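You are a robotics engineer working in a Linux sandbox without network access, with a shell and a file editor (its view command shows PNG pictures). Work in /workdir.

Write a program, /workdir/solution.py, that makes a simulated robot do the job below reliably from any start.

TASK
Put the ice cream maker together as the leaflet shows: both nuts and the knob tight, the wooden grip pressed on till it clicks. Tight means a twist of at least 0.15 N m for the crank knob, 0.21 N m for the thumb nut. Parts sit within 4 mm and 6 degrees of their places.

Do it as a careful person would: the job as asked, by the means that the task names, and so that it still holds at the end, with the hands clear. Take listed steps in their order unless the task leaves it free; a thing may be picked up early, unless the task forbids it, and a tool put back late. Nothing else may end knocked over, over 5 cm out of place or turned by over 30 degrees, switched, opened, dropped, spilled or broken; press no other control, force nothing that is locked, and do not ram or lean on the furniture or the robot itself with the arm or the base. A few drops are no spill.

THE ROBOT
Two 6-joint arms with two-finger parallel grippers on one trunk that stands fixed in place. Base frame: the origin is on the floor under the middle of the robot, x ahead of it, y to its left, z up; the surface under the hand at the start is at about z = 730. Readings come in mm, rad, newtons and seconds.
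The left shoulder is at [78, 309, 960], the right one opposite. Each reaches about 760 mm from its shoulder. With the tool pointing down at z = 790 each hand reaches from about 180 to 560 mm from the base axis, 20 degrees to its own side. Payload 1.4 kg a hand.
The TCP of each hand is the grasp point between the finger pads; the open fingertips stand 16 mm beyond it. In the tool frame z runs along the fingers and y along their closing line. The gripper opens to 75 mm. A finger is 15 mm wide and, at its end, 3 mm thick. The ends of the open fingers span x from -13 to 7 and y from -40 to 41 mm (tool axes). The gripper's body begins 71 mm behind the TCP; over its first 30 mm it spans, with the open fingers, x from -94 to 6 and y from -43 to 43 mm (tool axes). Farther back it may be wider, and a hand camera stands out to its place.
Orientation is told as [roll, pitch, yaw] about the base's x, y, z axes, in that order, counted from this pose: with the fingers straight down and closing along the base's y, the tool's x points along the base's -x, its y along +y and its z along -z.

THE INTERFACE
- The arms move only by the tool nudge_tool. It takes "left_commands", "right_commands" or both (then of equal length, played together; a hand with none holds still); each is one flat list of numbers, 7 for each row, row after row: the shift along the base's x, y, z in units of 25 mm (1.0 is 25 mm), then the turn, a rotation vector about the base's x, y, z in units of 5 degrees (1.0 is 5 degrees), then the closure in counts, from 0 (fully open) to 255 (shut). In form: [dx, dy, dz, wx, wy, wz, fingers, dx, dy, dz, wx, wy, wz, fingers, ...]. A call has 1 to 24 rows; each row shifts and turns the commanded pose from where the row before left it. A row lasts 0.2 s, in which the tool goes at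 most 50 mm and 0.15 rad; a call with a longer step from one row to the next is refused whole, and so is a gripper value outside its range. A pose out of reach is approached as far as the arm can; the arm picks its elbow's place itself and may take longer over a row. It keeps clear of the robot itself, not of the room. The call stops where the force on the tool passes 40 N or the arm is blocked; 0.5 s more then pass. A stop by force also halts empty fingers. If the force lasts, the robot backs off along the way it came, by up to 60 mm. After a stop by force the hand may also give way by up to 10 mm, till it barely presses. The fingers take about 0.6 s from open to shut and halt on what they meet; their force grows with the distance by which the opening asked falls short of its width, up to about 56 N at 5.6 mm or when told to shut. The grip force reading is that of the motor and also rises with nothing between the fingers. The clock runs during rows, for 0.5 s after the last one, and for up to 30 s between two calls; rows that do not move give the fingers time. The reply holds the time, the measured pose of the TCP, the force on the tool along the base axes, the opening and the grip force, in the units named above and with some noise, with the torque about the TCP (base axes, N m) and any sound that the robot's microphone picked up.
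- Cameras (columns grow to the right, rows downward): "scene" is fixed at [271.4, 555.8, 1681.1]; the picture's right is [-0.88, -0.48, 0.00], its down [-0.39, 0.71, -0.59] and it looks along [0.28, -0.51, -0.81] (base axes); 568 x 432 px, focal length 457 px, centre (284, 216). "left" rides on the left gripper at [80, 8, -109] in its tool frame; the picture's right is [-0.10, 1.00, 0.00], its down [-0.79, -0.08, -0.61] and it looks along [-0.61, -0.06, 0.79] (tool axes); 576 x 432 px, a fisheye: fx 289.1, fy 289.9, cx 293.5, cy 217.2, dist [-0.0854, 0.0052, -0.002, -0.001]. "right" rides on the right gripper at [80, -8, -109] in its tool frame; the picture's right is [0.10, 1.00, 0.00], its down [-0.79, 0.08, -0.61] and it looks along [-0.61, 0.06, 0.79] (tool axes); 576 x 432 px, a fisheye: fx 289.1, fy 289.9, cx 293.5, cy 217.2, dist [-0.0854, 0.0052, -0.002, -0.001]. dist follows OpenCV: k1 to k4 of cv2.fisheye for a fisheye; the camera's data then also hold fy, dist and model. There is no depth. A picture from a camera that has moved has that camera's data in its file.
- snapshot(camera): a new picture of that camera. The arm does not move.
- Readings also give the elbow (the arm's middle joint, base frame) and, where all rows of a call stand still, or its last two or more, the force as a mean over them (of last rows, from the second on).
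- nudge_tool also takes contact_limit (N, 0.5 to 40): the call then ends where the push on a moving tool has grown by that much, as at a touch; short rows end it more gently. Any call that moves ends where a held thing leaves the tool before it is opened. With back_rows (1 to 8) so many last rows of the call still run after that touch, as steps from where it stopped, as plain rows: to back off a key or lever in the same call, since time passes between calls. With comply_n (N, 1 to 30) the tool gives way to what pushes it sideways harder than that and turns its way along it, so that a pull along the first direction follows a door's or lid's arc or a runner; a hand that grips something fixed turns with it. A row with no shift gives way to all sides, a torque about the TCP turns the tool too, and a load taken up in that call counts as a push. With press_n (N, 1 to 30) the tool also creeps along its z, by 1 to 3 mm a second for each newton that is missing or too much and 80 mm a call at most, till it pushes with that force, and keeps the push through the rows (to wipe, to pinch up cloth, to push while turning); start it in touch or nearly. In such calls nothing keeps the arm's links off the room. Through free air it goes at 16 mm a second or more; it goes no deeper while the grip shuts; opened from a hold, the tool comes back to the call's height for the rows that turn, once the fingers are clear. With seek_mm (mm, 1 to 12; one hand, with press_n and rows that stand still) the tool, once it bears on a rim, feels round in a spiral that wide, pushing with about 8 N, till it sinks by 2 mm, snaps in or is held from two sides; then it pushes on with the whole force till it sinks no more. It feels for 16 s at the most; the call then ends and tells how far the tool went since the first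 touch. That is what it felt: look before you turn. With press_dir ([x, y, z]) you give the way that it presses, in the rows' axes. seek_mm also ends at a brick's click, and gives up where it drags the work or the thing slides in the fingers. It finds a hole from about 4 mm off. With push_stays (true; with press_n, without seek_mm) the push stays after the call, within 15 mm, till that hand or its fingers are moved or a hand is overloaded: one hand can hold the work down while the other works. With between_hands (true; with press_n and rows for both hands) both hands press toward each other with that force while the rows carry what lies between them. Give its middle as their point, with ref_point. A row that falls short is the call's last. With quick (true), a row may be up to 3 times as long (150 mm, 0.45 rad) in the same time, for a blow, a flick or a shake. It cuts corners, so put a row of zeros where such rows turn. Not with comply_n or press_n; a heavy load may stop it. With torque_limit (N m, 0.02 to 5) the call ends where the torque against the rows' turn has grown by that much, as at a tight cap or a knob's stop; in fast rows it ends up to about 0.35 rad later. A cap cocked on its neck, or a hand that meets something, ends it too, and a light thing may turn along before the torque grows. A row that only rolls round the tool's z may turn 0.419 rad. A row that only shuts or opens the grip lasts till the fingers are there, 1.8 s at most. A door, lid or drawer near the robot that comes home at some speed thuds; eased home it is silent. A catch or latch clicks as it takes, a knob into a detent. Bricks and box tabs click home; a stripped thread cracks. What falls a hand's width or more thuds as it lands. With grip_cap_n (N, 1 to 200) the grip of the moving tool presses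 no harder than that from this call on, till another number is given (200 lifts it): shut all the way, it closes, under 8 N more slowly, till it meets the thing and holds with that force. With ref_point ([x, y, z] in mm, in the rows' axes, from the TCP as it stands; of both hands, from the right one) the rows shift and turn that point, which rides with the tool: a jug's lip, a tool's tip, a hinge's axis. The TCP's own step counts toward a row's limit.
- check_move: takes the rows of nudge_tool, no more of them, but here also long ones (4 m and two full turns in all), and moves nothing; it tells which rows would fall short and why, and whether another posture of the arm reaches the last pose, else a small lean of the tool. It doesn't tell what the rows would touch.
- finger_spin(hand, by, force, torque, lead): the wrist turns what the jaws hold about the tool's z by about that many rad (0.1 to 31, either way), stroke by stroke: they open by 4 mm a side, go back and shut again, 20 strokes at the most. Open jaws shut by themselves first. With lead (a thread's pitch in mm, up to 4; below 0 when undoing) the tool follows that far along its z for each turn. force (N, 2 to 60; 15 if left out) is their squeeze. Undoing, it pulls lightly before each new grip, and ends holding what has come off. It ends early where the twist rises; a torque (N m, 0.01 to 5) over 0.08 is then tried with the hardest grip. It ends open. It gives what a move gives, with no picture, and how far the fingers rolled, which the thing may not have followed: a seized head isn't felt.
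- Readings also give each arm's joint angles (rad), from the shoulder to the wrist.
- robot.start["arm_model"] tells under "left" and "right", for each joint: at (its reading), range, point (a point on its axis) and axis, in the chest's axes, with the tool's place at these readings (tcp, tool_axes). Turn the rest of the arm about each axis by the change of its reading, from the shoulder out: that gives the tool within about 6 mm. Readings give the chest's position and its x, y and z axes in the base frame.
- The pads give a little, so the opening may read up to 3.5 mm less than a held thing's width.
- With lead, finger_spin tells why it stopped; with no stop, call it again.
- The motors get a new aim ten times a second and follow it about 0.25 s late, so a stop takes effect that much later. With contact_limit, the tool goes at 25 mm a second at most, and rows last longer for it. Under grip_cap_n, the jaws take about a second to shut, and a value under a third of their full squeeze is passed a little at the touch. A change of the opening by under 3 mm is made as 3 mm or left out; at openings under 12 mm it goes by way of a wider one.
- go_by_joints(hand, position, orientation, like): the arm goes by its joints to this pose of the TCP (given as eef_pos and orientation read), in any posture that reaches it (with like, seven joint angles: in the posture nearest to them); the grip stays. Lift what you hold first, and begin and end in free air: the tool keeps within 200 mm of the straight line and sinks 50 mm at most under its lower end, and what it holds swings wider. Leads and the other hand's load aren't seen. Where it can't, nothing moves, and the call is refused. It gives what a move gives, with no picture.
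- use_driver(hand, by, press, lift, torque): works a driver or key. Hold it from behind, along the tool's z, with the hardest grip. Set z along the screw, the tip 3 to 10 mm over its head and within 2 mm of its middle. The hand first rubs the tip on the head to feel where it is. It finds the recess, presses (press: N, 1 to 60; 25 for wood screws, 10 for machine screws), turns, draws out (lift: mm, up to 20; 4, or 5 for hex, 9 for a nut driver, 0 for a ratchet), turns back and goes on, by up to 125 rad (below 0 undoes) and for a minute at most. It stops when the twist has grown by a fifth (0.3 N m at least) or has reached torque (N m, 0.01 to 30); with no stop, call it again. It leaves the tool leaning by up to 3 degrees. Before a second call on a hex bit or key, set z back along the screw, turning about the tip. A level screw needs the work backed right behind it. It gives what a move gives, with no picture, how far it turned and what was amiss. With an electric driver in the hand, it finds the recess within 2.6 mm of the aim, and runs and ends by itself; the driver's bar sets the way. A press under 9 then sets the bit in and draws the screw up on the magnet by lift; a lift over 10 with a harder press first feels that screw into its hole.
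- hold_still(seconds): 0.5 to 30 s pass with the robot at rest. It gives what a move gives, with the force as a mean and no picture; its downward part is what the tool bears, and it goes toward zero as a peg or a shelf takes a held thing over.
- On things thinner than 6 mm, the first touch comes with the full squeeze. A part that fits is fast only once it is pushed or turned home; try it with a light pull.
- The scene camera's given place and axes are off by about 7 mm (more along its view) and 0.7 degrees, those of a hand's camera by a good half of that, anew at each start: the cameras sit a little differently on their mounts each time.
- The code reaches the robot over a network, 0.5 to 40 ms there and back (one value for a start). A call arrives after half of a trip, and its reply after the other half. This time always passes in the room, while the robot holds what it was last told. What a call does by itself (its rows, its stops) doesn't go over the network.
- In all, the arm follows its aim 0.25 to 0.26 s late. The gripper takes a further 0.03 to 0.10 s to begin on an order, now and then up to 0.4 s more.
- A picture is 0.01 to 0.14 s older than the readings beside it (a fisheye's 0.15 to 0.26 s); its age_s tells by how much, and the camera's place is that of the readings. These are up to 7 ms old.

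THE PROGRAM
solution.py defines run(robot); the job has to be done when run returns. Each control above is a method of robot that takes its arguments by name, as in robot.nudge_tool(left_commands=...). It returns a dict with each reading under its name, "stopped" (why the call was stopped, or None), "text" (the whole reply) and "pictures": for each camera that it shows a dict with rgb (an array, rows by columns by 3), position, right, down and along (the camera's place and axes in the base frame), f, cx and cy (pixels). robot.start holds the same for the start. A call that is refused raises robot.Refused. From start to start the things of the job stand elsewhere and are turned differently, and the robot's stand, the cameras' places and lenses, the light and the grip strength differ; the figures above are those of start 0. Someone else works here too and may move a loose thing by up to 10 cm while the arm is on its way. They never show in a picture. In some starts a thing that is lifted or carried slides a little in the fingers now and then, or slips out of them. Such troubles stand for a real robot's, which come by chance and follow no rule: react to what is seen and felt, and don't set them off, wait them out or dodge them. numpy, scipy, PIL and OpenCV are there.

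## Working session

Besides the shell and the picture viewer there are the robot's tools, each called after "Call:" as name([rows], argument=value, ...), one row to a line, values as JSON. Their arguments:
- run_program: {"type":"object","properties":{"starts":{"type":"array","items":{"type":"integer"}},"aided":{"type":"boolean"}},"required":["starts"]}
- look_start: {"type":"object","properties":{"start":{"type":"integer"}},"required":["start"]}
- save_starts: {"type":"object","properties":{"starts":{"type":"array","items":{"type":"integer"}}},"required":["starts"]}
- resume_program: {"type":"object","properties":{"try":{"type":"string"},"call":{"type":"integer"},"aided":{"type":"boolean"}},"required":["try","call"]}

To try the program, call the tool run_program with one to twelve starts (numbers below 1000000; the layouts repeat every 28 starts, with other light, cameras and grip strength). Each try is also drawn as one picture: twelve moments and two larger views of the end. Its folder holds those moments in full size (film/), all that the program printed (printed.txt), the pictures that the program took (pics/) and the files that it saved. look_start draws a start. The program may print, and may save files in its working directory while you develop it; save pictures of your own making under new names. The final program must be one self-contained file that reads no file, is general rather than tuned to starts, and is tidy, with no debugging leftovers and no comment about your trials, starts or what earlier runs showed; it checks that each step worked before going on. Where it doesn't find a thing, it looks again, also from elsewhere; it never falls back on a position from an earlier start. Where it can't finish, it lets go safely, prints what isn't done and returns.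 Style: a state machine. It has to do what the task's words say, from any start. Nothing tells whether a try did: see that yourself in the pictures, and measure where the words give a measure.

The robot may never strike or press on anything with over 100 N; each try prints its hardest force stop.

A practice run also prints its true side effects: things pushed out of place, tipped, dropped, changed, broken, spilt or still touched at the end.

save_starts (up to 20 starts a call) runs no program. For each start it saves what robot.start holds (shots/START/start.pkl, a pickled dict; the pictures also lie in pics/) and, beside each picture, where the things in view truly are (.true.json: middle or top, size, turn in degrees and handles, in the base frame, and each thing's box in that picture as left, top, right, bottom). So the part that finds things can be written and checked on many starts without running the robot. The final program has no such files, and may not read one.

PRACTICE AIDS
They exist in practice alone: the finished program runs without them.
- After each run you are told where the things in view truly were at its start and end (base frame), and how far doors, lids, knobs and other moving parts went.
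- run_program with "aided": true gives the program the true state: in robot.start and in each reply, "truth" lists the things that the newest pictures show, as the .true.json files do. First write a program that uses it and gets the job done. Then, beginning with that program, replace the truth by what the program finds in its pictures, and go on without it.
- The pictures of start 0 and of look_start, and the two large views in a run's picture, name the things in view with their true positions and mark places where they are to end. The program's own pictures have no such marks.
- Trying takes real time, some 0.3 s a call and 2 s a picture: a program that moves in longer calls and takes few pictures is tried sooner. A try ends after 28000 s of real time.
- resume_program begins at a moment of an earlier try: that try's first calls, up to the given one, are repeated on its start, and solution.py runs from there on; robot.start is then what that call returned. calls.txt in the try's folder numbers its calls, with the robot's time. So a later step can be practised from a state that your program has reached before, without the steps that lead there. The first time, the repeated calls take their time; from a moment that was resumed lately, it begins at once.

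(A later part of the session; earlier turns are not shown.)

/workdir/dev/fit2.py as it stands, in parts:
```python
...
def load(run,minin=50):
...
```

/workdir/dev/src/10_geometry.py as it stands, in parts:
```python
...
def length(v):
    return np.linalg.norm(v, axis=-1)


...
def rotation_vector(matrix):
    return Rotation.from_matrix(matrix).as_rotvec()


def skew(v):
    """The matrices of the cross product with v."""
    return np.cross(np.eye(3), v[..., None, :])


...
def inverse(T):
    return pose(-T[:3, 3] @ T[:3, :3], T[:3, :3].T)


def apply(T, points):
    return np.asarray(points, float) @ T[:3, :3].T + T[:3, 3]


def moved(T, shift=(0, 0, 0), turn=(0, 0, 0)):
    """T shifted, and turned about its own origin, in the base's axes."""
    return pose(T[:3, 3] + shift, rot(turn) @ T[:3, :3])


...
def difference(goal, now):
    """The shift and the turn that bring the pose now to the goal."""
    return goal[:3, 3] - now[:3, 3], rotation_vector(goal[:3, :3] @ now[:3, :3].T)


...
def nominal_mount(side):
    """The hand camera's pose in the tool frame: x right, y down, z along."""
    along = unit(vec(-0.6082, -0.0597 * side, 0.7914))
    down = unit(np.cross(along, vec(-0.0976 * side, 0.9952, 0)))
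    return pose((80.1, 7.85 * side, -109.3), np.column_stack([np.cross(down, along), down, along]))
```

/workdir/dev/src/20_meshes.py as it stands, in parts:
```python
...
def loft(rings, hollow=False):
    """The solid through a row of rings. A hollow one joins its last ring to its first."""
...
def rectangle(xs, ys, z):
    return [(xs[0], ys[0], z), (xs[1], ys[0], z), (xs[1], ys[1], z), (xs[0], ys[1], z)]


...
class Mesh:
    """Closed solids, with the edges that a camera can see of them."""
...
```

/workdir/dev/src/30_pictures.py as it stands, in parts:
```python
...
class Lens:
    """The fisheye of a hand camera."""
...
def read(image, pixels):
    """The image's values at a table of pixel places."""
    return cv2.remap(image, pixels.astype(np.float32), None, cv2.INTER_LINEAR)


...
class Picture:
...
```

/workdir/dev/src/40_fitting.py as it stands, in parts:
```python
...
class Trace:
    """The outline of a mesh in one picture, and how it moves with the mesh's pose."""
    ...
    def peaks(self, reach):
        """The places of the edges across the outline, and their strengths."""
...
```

View /workdir/v/a.png

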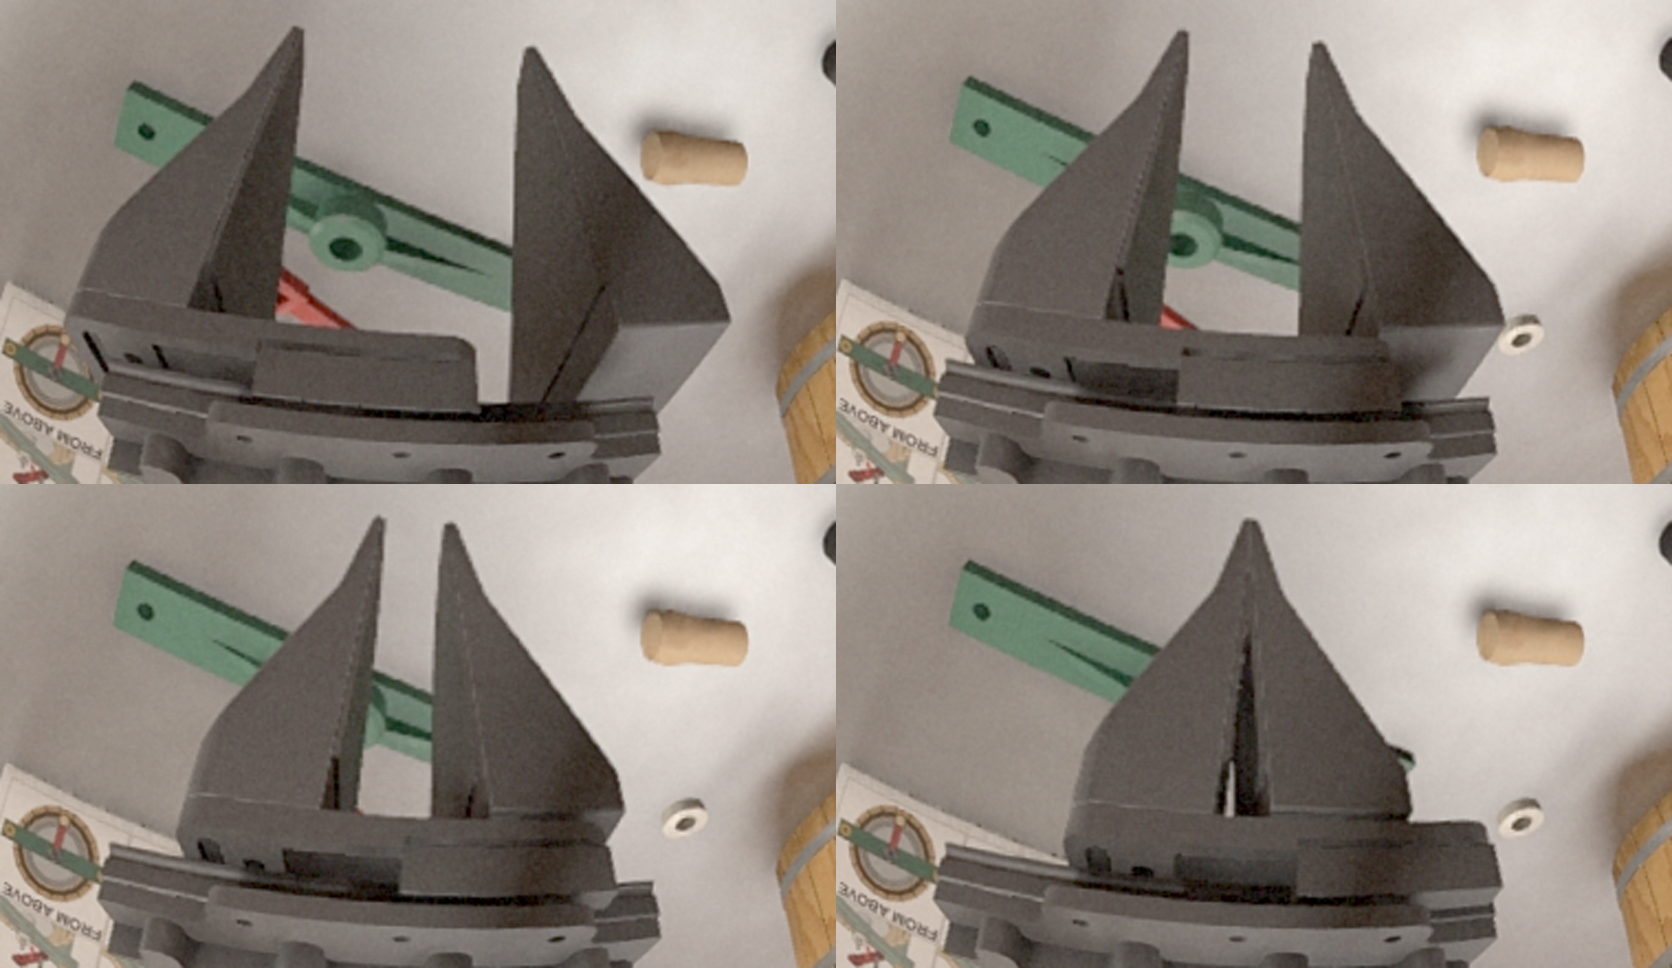

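```bash
cd /workdir/dev; cat > lib.py <<'E'
"""dev helpers: loads the final-code modules and adds drawing / parameter fitting"""
import pickle,glob,sys,time,json,os
import numpy as np
for _f in sorted(glob.glob('/workdir/dev/src/*.py')): exec(compile(open(_f).read(),_f,'exec'))
np.set_printoptions(precision=2,suppress=True,linewidth=220)
SIDE={'left':1,'right':-1}
def montage(ims,cols):
    h=max(i.shape[0] for i in ims); w=max(i.shape[1] for i in ims)
    rows=(len(ims)+cols-1)//cols
    M=np.zeros((rows*h,cols*w,3),np.uint8)
    for k,i in enumerate(ims): M[k//cols*h:k//cols*h+i.shape[0],k%cols*w:k%cols*w+i.shape[1]]=i
    return M
def draw(pic,items,scenery=(),size=420,centre=None,half=None,gamma=0.7,fingers=True,label='',step=1,cols=None):
    tr=[]
    for mesh,T in items:
        oth=[(m,t) for m,t in items if m is not mesh or t is not T]
        tr.append(Trace(mesh,T,pic,[*scenery,*oth,*(fingers_in(pic,mesh) if fingers else [])],1500).pixels)
    P=np.vstack(tr) if tr else np.zeros((0,2))
    if centre is None:
        if len(P)==0: centre,half=vec(288,216),288
        else: centre=(P.min(0)+P.max(0))/2; half=half or (P.max(0)-P.min(0)).max()/2*1.15+8
    s=size/(2*half); A=np.array([[s,0,size/2-s*centre[0]],[0,s,size/2-s*centre[1]]])
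    im=cv2.warpAffine((255*(pic.rgb[:,:,::-1]/255)**gamma).astype(np.uint8),A,(size,size),flags=cv2.INTER_CUBIC)
    for k,p in enumerate(tr):
        for u in (p@A[:,:2].T+A[:,2])[::step]: cv2.circle(im,tuple((u*16).round().astype(int)),12,(cols or [(255,0,255),(255,255,0),(0,255,255),(255,80,0)])[k%len(cols or 'abcd')],-1,cv2.LINE_AA,4)
    cv2.putText(im,label,(3,14),0,0.45,(0,255,255),1)
    return im
def show(ims,cols=4,name='a'): cv2.imwrite(f'/workdir/v/{name}.png',montage(ims,cols))
def fitparams(build,P,sig,obs,poses,doubts,reaches=(5,4,3,2.5,2,2,2),scen=None,picdoubt=None):
    """build(P,k)->Mesh for observation k; obs: list of (picture, pose index); poses fitted too"""
    names=list(sig); P=dict(P); P0=dict(P); n=len(names); pri=list(poses); poses=list(poses); m=len(poses)
    for reach in reaches:
        cache={}; Js=[];PL=[];ST=[]
        for k,(pic,g) in enumerate(obs):
            key=round(pic.opening) if build.__code__.co_argcount>1 else 0
            if key not in cache:
                b=(lambda p:build(p,pic)) if build.__code__.co_argcount>1 else build
                M=b(P); cache[key]=M,np.array([(b({**P,a:P[a]+0.01}).vertices-M.vertices)/0.01 for a in names])
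            M,dV=cache[key]; T=poses[g]
            t=Trace(M,T,pic,(scen(k,poses) if scen else fingers_in(pic,M)),900)
            if len(t.pixels)<4: continue
            X=apply(inverse(T),t.points); a,b=M.vertices[M.edges[:,0]],M.vertices[M.edges[:,1]]
            u=np.clip(((X[:,None]-a)*(b-a)).sum(-1)/((b-a)**2).sum(-1),0,1); e=length(a+u[...,None]*(b-a)-X[:,None]).argmin(1); u=u[np.arange(len(e)),e][:,None]
            D=(dV[:,M.edges[e,0]]*(1-u)+dV[:,M.edges[e,1]]*u)@T[:3,:3].T
            J=np.zeros((len(X),n+6*m)); J[:,:n]=np.einsum('pni,ni->np',D,t.rates[:,:3]); J[:,n+6*g:n+6*g+6]=t.rates
            pl,st=t.peaks(reach); Js.append(J);PL.append(pl);ST.append(st)
        J,pl,st=map(np.vstack,(Js,PL,ST)); import scipy.linalg as sl
        K=sl.block_diag(np.diag([1/sig[a]**2 for a in names]),*[np.linalg.inv(d) for d in doubts])
        gone=np.r_[[P[a]-P0[a] for a in names],np.concatenate([np.concatenate(difference(a,b)) for a,b in zip(poses,pri)])]; x=np.zeros(len(K)); r=np.arange(len(J))
        for w in np.geomspace(reach/2,max(reach/4,0.6),6):
            lk=st*np.exp(-0.5*((pl-(J@x)[:,None])/w)**2); b=lk.argmax(1); W=J.T*lk[r,b]; H=K+W@J; x=np.linalg.solve(H,W@pl[r,b]-K@gone)
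        for i,a in enumerate(names): P[a]+=x[i]
        poses=[moved(T,x[n+6*g:][:3],x[n+6*g:][3:6]) for g,T in enumerate(poses)]
    sd=np.sqrt(np.diag(np.linalg.inv(H)))
    print('support %.2f'%lk.max(1).mean(),' '.join(f'{a}={P[a]:.2f}({sd[i]:.2f})' for i,a in enumerate(names)))
    return P,poses
E
cat > g_finger.py <<'E'
from lib import *
import lib
def fingers_in(p,m): return []
lib.fingers_in=fingers_in
def build(P,pic):
    w=pic.opening/2
    return Mesh(*[loft([rectangle((P[f'k{i}'],P[f'f{i}']),(s*(w+P[f'a{i}']),s*(w+P[f'b{i}'])),P[f'z{i}']) for i in range(4)]) for s in (1,-1)])
P=dict(z0=16,k0=-7,f0=7,a0=0,b0=3, z1=-3,k1=-22,f1=9,a1=0.3,b1=7, z2=-38,k2=-66,f2=13,a2=2,b2=23, z3=-52,k3=-90,f3=14,a3=2.5,b3=23)
PALM=Mesh(box((-94,17),(-60,60),(-70,-47)))
def pic(shot,side,w): return Picture(shot['rgb'],Lens(shot),side,None,w,np.eye(4),nominal_mount(side))
L=pickle.load(open('../runs/008_start2/log.pkl','rb'))
obs=[(pic(l['pic'],-1,l['read']['right_gripper_width']),0) for l in L[:5]]
for s in range(48):
    d=pickle.load(open(f'../shots/{s}/start.pkl','rb'))
    for h in SIDE: obs.append((pic(d['pictures'][h],SIDE[h],75),len(obs)-4))
sc=lambda k,poses:[(PALM,poses[obs[k][1]])]
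def doubt(side):
    C=nominal_mount(side); A=np.zeros((6,6)); A[:3,:3]=C[:3,:3]@np.diag([2.5,2.5,4.]); A[3:,3:]=np.eye(3)*0.3*DEG; A[:3,3:]=skew(C[:3,3])*0.3*DEG; return A@A.T
D=[doubt(o[0].side) for o in obs[4:]]
sig={a:(2 if a[0] in 'zkf' else 1.5) for a in P}; sig['z0']=0.01; sig['z3']=0.01; sig['k0']=0.5
for it in range(2):
    poses=[fit(build(P,o[0]),np.eye(4),d,[o[0]],[(PALM,np.eye(4))]).pose for o,d in zip(obs[4:],D)] 
    poses[0]=fit(build(P,obs[0][0]),np.eye(4),D[0],[obs[0][0]],[(PALM,np.eye(4))]).pose
    P,poses=fitparams(build,P,sig,obs,poses,D,scen=sc,reaches=(4,3,2.5,2))
    E=np.array([np.r_[difference(inverse(T)@nominal_mount(o[0].side),nominal_mount(o[0].side))[0]@nominal_mount(o[0].side)[:3,:3],T[:3,3],rotation_vector(T[:3,:3])/DEG] for T,o in zip(poses,obs[4:])])
    print(np.median(E[1::2],0),np.median(E[2::2],0),E.std(0),sep='\n')
pickle.dump((P,poses),open('/tmp/finger.pkl','wb'))
show([draw(o[0],[(build(P,o[0]),poses[o[1]])],sc(k,poses),size=560,gamma=0.5) for k,o in enumerate(obs) if k in (0,2,4,5,8,11)],3)
E
time python3 g_finger.py
```

```text
support 0.53 z0=16.00(0.01) k0=-3.05(0.26) f0=8.40(0.25) a0=-0.17(0.05) b0=2.68(0.07) z1=-13.65(0.25) k1=-30.73(0.35) f1=8.65(0.28) a1=0.83(0.07) b1=7.88(0.08) z2=-35.45(0.33) k2=-66.00(2.00) f2=8.65(0.31) a2=2.27(0.09) b2=25.98(0.20) z3=-52.00(0.01) k3=-90.00(2.00) f3=10.64(0.92) a3=1.92(0.52) b3=23.18(0.97)
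[-0.41 -2.76 -0.13 -1.98 -0.1  -1.54  0.03  0.06  0.03]
[ 0.36 -2.67 -0.49 -1.93 -0.42 -1.65  0.13  0.05  0.07]
[2.41 2.47 4.51 3.34 2.6  4.02 0.21 0.13 0.13]
support 0.59 z0=16.00(0.01) k0=-2.91(0.26) f0=8.26(0.25) a0=-0.01(0.05) b0=2.83(0.07) z1=-13.70(0.25) k1=-31.00(0.35) f1=8.55(0.28) a1=0.95(0.07) b1=8.02(0.09) z2=-41.43(0.88) k2=-66.00(2.00) f2=8.42(0.31) a2=2.77(0.12) b2=22.64(0.56) z3=-52.00(0.01) k3=-90.00(2.00) f3=10.36(1.86) a3=1.47(1.33) b3=23.24(1.50)
[-0.57 -2.26  0.06 -1.94 -0.17 -1.36  0.1  -0.01  0.11]
[ 0.27 -2.29 -1.05 -2.3  -0.42 -1.05  0.21 -0.04  0.09]
[2.3  2.3  5.13 3.63 2.43 4.35 0.23 0.14 0.17]
real	0m23.048s
user	0m35.969s
sys	0m1.981s
```

View /workdir/v/a.png

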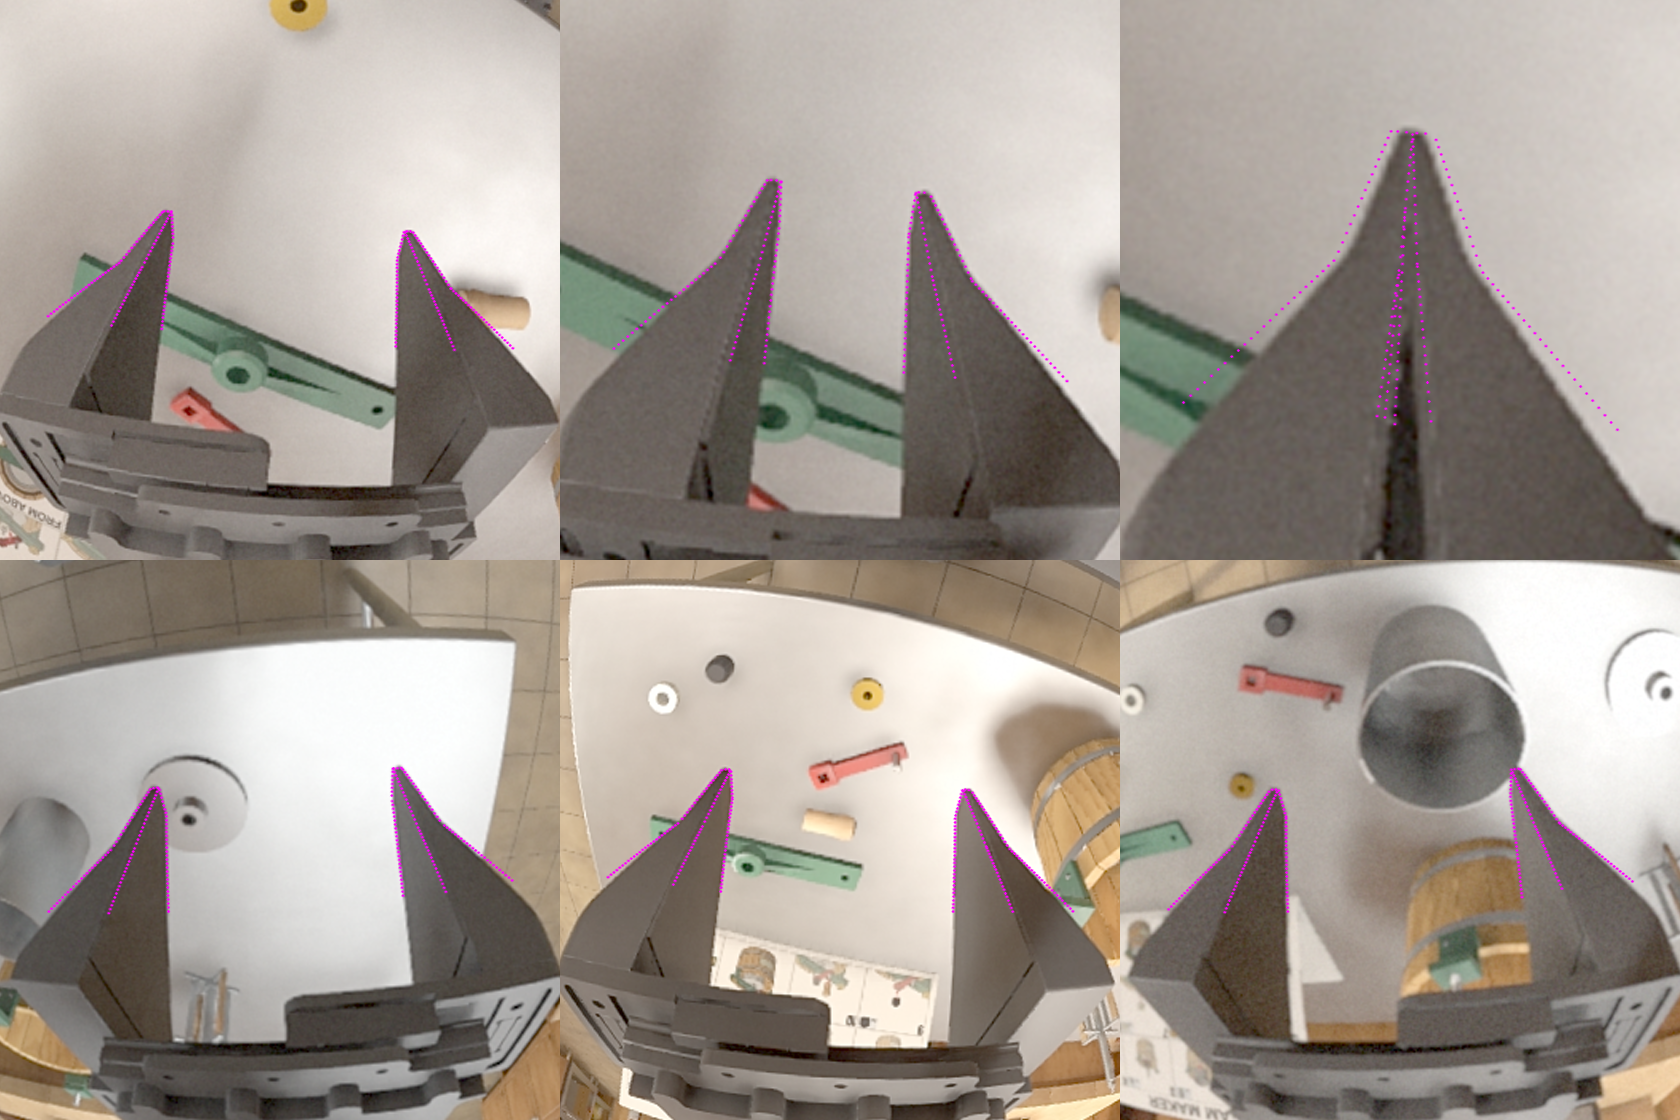

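```bash
cd /workdir/dev; python3 - <<'E'
s=open('g_finger.py').read()
s=s.replace("box((-94,17),(-60,60),(-70,-47))","box((-94,9),(-60,60),(-70,-56))")
s=s.replace("P=dict(z0=16,k0=-7,f0=7,a0=0,b0=3, z1=-3,k1=-22,f1=9,a1=0.3,b1=7, z2=-38,k2=-66,f2=13,a2=2,b2=23, z3=-52,k3=-90,f3=14,a3=2.5,b3=23)",
"P=dict(z0=16,k0=-5,f0=6.3,a0=0,b0=2.3, z1=-9,k1=-28,f1=10,a1=0.6,b1=6.5, z2=-38,k2=-70,f2=13,a2=2.4,b2=21, z3=-50,k3=-90,f3=14,a3=3,b3=23)")
s=s.replace("sig={a:(2 if a[0] in 'zkf' else 1.5) for a in P}; sig['z0']=0.01; sig['z3']=0.01; sig['k0']=0.5",
"""sig={a:(4 if a[0] in 'zkf' else 2) for a in P}; sig['z3']=0.01; sig['z0']=0.01; sig['f0']=0.01;sig['a0']=0.01
T=fit(build(P,obs[0][0]),np.eye(4),D[0],[obs[0][0]],[(PALM,np.eye(4))]).pose
P,(T,)=fitparams(build,P,sig,obs[:5],[T],D[:1],scen=sc,reaches=(8,8,6,6,5,4,3,2.5,2,2)); print(T)
sig['z0']=1;sig['f0']=1""")
s=s.replace("P,poses=fitparams(build,P,sig,obs,poses,D,scen=sc,reaches=(4,3,2.5,2))","poses[0]=T; obs+=obs[:5]*4*(it==0); P,poses=fitparams(build,P,sig,obs,poses,D,scen=sc,reaches=(4,3,2.5,2,2,2))")
open('g_finger.py','w').write(s)
E
time python3 g_finger.py
```

```text
support 0.51 z0=16.00(0.01) k0=-6.52(0.63) f0=6.30(0.01) a0=0.00(0.01) b0=2.76(0.15) z1=-9.65(0.65) k1=-29.09(0.81) f1=5.90(0.34) a1=0.85(0.07) b1=7.58(0.20) z2=-44.21(2.12) k2=-62.89(2.90) f2=6.28(0.43) a2=2.98(0.16) b2=21.72(0.87) z3=-50.00(0.01) k3=-90.00(4.00) f3=5.96(0.42) a3=3.36(0.13) b3=24.18(0.22)
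[[ 1.   -0.    0.    2.83]
 [ 0.    1.   -0.   -3.79]
 [-0.    0.    1.    0.29]
 [ 0.    0.    0.    1.  ]]
support 0.62 z0=18.94(0.09) k0=-6.48(0.30) f0=5.26(0.29) a0=0.00(0.01) b0=2.84(0.04) z1=-7.35(0.14) k1=-30.22(0.31) f1=5.28(0.29) a1=0.89(0.03) b1=7.48(0.05) z2=-40.94(0.67) k2=-58.50(0.69) f2=5.35(0.29) a2=2.94(0.05) b2=21.39(0.27) z3=-50.00(0.01) k3=-90.00(4.00) f3=5.41(0.28) a3=3.42(0.04) b3=24.89(0.08)
[-0.25 -1.99  4.38  0.89 -0.2  -4.32  0.13  0.12  0.2 ]
[-0.42 -2.    3.09  0.75 -0.36 -4.1   0.25  0.09  0.16]
[2.32 2.37 4.94 3.6  2.41 4.13 0.24 0.19 0.23]
support 0.61 z0=19.16(0.09) k0=-6.56(0.30) f0=5.18(0.29) a0=0.01(0.01) b0=2.85(0.04) z1=-7.21(0.15) k1=-30.26(0.31) f1=5.23(0.29) a1=0.86(0.03) b1=7.45(0.05) z2=-40.11(1.16) k2=-58.05(1.03) f2=5.25(0.29) a2=2.89(0.07) b2=21.10(0.47) z3=-50.00(0.01) k3=-90.00(4.00) f3=5.47(0.28) a3=3.32(0.04) b3=24.77(0.08)
[-0.22 -1.92  4.16  0.97 -0.2  -4.31  0.13  0.08  0.21]
[-0.43 -1.92  3.3   0.83 -0.36 -4.29  0.25  0.03  0.15]
[2.28 2.37 4.81 3.53 2.36 4.06 0.23 0.19 0.24]
real	0m41.208s
user	1m7.435s
sys	0m4.606s
```

View /workdir/v/a.png

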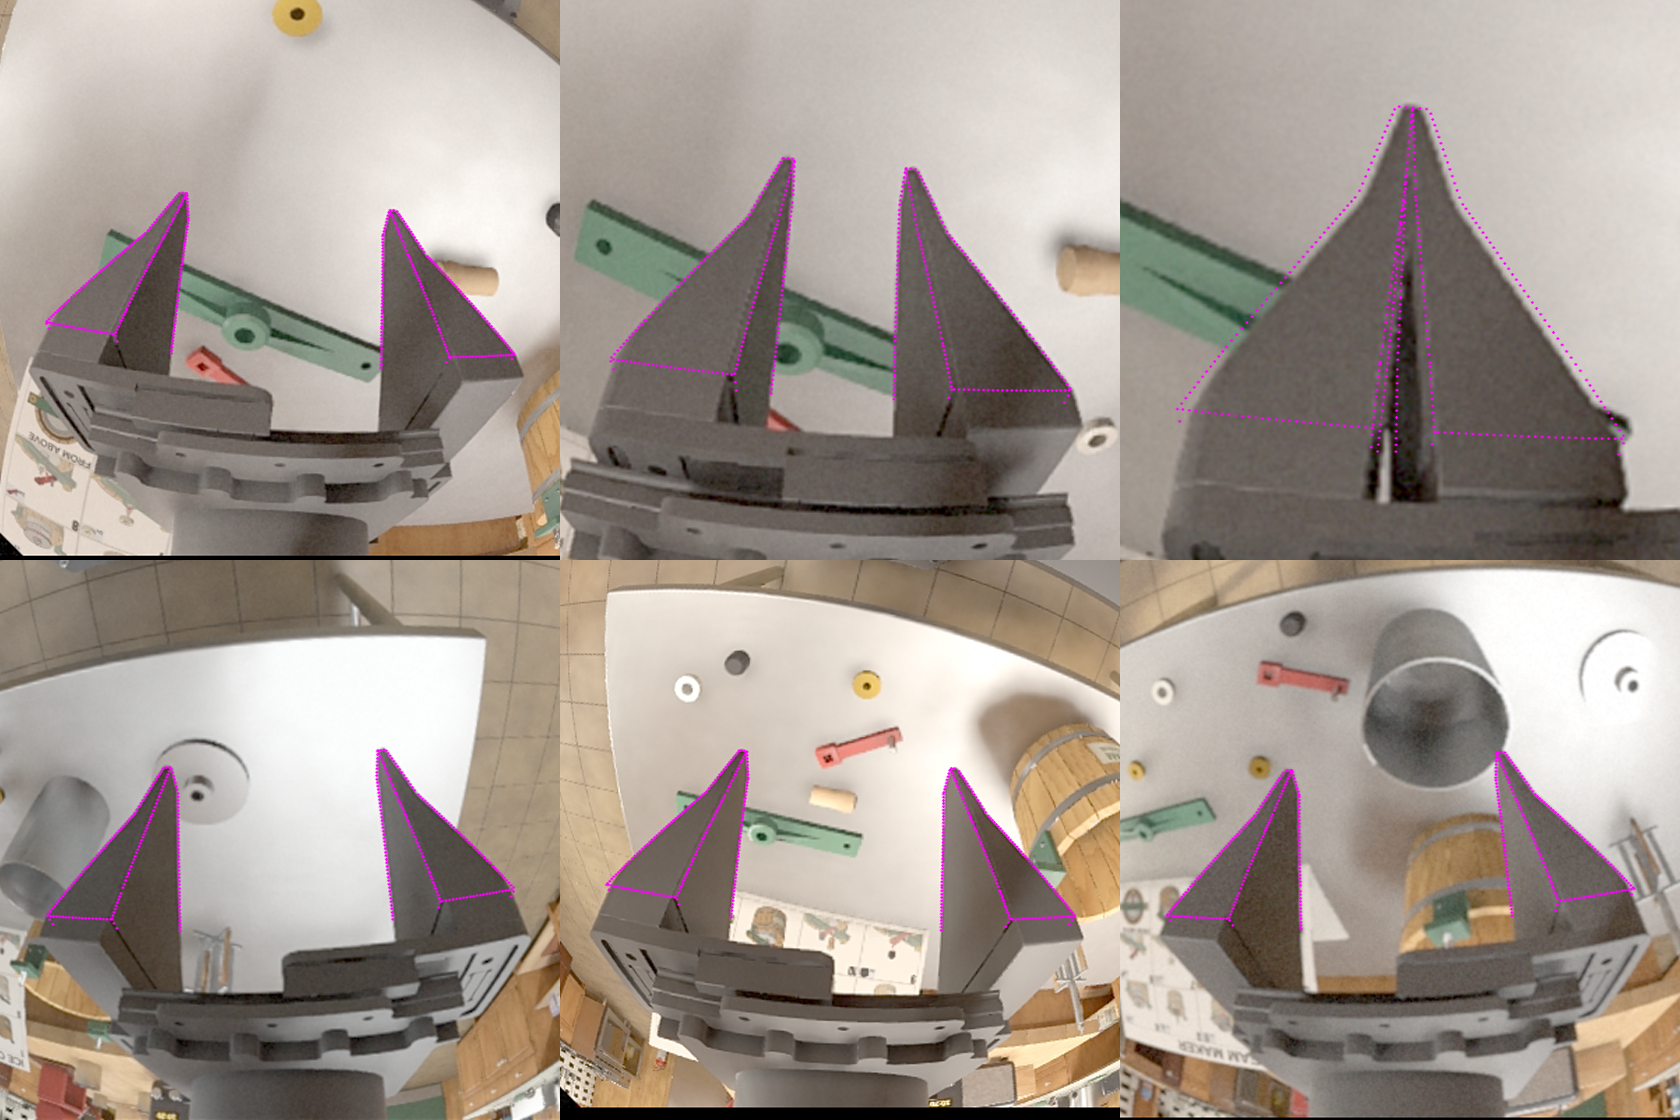

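```bash
cd /workdir/dev; python3 - <<'E'
s=open('g_finger.py').read()
s=s.replace("P[f'f{i}']","P['f']").replace("L[:5]]","[L[i] for i in (0,1,2,3,5)]]")
s=s.replace("box((-94,9),(-60,60),(-70,-56))","box((-94,7),(-70,70),(-70,-58))")
i=s.index("P=dict(z0"); j=s.index("\n",i)
s=s[:i]+"P=dict(z0=15,k0=-5.6,f=6.1,a0=0,b0=2.8, z1=-11.5,k1=-29.4,a1=0.86,b1=7.45, z2=-51,k2=-70,a2=3.1,b2=24, z3=-66,k3=-90,a3=3.6,b3=24)"+s[j:]
s=s.replace("sig['f0']=0.01;sig['a0']=0.01","sig['f']=0.01;sig['a0']=0.01").replace("sig['z0']=1;sig['f0']=1","sig['z0']=3;sig['f']=3;sig['a0']=1").replace("reaches=(8,8,6,6,5,4,3,2.5,2,2)","reaches=(4,3,2.5,2,2)")
s=s.replace("show([draw","""M=np.array([T[:3,3] for T in poses]); print('mean',M.mean(0), np.mean([rotation_vector(T[:3,:3]) for T in poses],0)/DEG)
print([round(fit(build(P,o[0]),np.eye(4),d,[o[0]],[(PALM,np.eye(4))]).support,2) for o,d in zip(obs[4:],D)])
show([draw""")
open('g_finger.py','w').write(s)
E
time python3 g_finger.py
```

```text
support 0.68 z0=15.00(0.01) k0=-5.90(0.53) f=6.10(0.01) a0=0.00(0.01) b0=2.86(0.14) z1=-11.24(0.56) k1=-29.09(0.69) a1=0.81(0.07) b1=7.51(0.18) z2=-49.36(0.53) k2=-63.43(2.07) a2=3.24(0.09) b2=23.34(0.19) z3=-66.00(0.01) k3=-90.00(4.00) a3=3.59(0.33) b3=24.09(0.50)
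[[ 1.   -0.    0.    2.74]
 [ 0.    1.   -0.   -3.79]
 [-0.    0.    1.    1.86]
 [ 0.    0.    0.    1.  ]]
support 0.70 z0=15.32(0.36) k0=-5.72(0.33) f=6.05(0.32) a0=0.02(0.02) b0=2.83(0.03) z1=-10.92(0.37) k1=-29.40(0.34) a1=0.88(0.02) b1=7.45(0.04) z2=-49.35(0.36) k2=-61.78(0.46) a2=3.24(0.03) b2=23.37(0.05) z3=-66.00(0.01) k3=-90.00(4.00) a3=7.98(0.13) b3=23.53(0.10)
[-0.49 -0.22  1.01  0.32 -0.16 -0.69  0.11  0.08  0.2 ]
[-0.4  -0.37 -0.28 -0.2  -0.37 -0.4   0.27  0.04  0.2 ]
[2.42 2.34 4.86 3.58 2.56 4.05 0.24 0.19 0.22]
support 0.69 z0=15.53(0.36) k0=-5.79(0.33) f=5.98(0.32) a0=0.03(0.02) b0=2.85(0.03) z1=-10.73(0.37) k1=-29.47(0.34) a1=0.89(0.02) b1=7.46(0.04) z2=-49.21(0.36) k2=-61.87(0.45) a2=3.24(0.03) b2=23.38(0.05) z3=-66.00(0.01) k3=-90.00(4.00) a3=8.00(0.13) b3=23.51(0.10)
[-0.42 -0.22  0.73  0.17 -0.17 -0.52  0.11  0.07  0.2 ]
[-0.38 -0.38 -0.12 -0.02 -0.37 -0.56  0.27  0.02  0.2 ]
[2.3  2.35 4.67 3.51 2.41 3.88 0.24 0.19 0.24]
mean [ 0.41 -0.13 -0.71] [0.2  0.02 0.18]
[np.float64(0.61), np.float64(0.74), np.float64(0.47), np.float64(0.73), np.float64(0.69), np.float64(0.45), np.float64(0.65), np.float64(0.68), np.float64(0.73), np.float64(0.66), np.float64(0.57), np.float64(0.46), np.float64(0.65), np.float64(0.71), np.float64(0.68), np.float64(0.68), np.float64(0.72), np.float64(0.62), np.float64(0.52), np.float64(0.73), np.float64(0.46), np.float64(0.62), np.float64(0.75), np.float64(0.63), np.float64(0.59), np.float64(0.67), np.float64(0.71), np.float64(0.71), np.float64(0.46), np.float64(0.69), np.float64(0.75), np.float64(0.69), np.float64(0.62), np.float64(0.75), np.float64(0.44), np.float64(0.61), np.float64(0.57), np.float64(0.33), np.float64(0.7), np.float64(0.51), np.float64(0.59), np.float64(0.65), np.float64(0.73), np.float64(0.35), np.float64(0.57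), np.float64(0.49), np.float64(0.69), np.float64(0.73), np.float64(0.69), np.float64(0.64), np.float64(0.69), np.float64(0.58), np.float64(0.77), np.float64(0.58), np.float64(0.74), np.float64(0.41), np.float64(0.61), np.float64(0.74), np.float64(0.72), np.float64(0.55), np.float64(0.55), np.float64(0.55), np.float64(0.44), np.float64(0.7), np.float64(0.73), np.float64(0.64), np.float64(0.72), np.float64(0.62), np.float64(0.41), np.float64(0.73), np.float64(0.42), np.float64(0.44), np.float64(0.65), np.float64(0.67), np.float64(0.46), np.float64(0.69), np.float64(0.75), np.float64(0.37), np.float64(0.69), np.float64(0.64), np.float64(0.42), np.float64(0.73), np.float64(0.72), np.float64(0.74), np.float64(0.62), np.float64(0.69), np.float64(0.66), np.float64(0.74), np.float64(0.75), np.float64(0.78), np.float64(0.56), np.float64(0.45), np.float64(0.71), np.float64(0.54), np.float64(0.67), np.float64(0.71), np.float64(0.77)]
real	0m36.326s
user	1m2.828s
sys	0m2.787s
```

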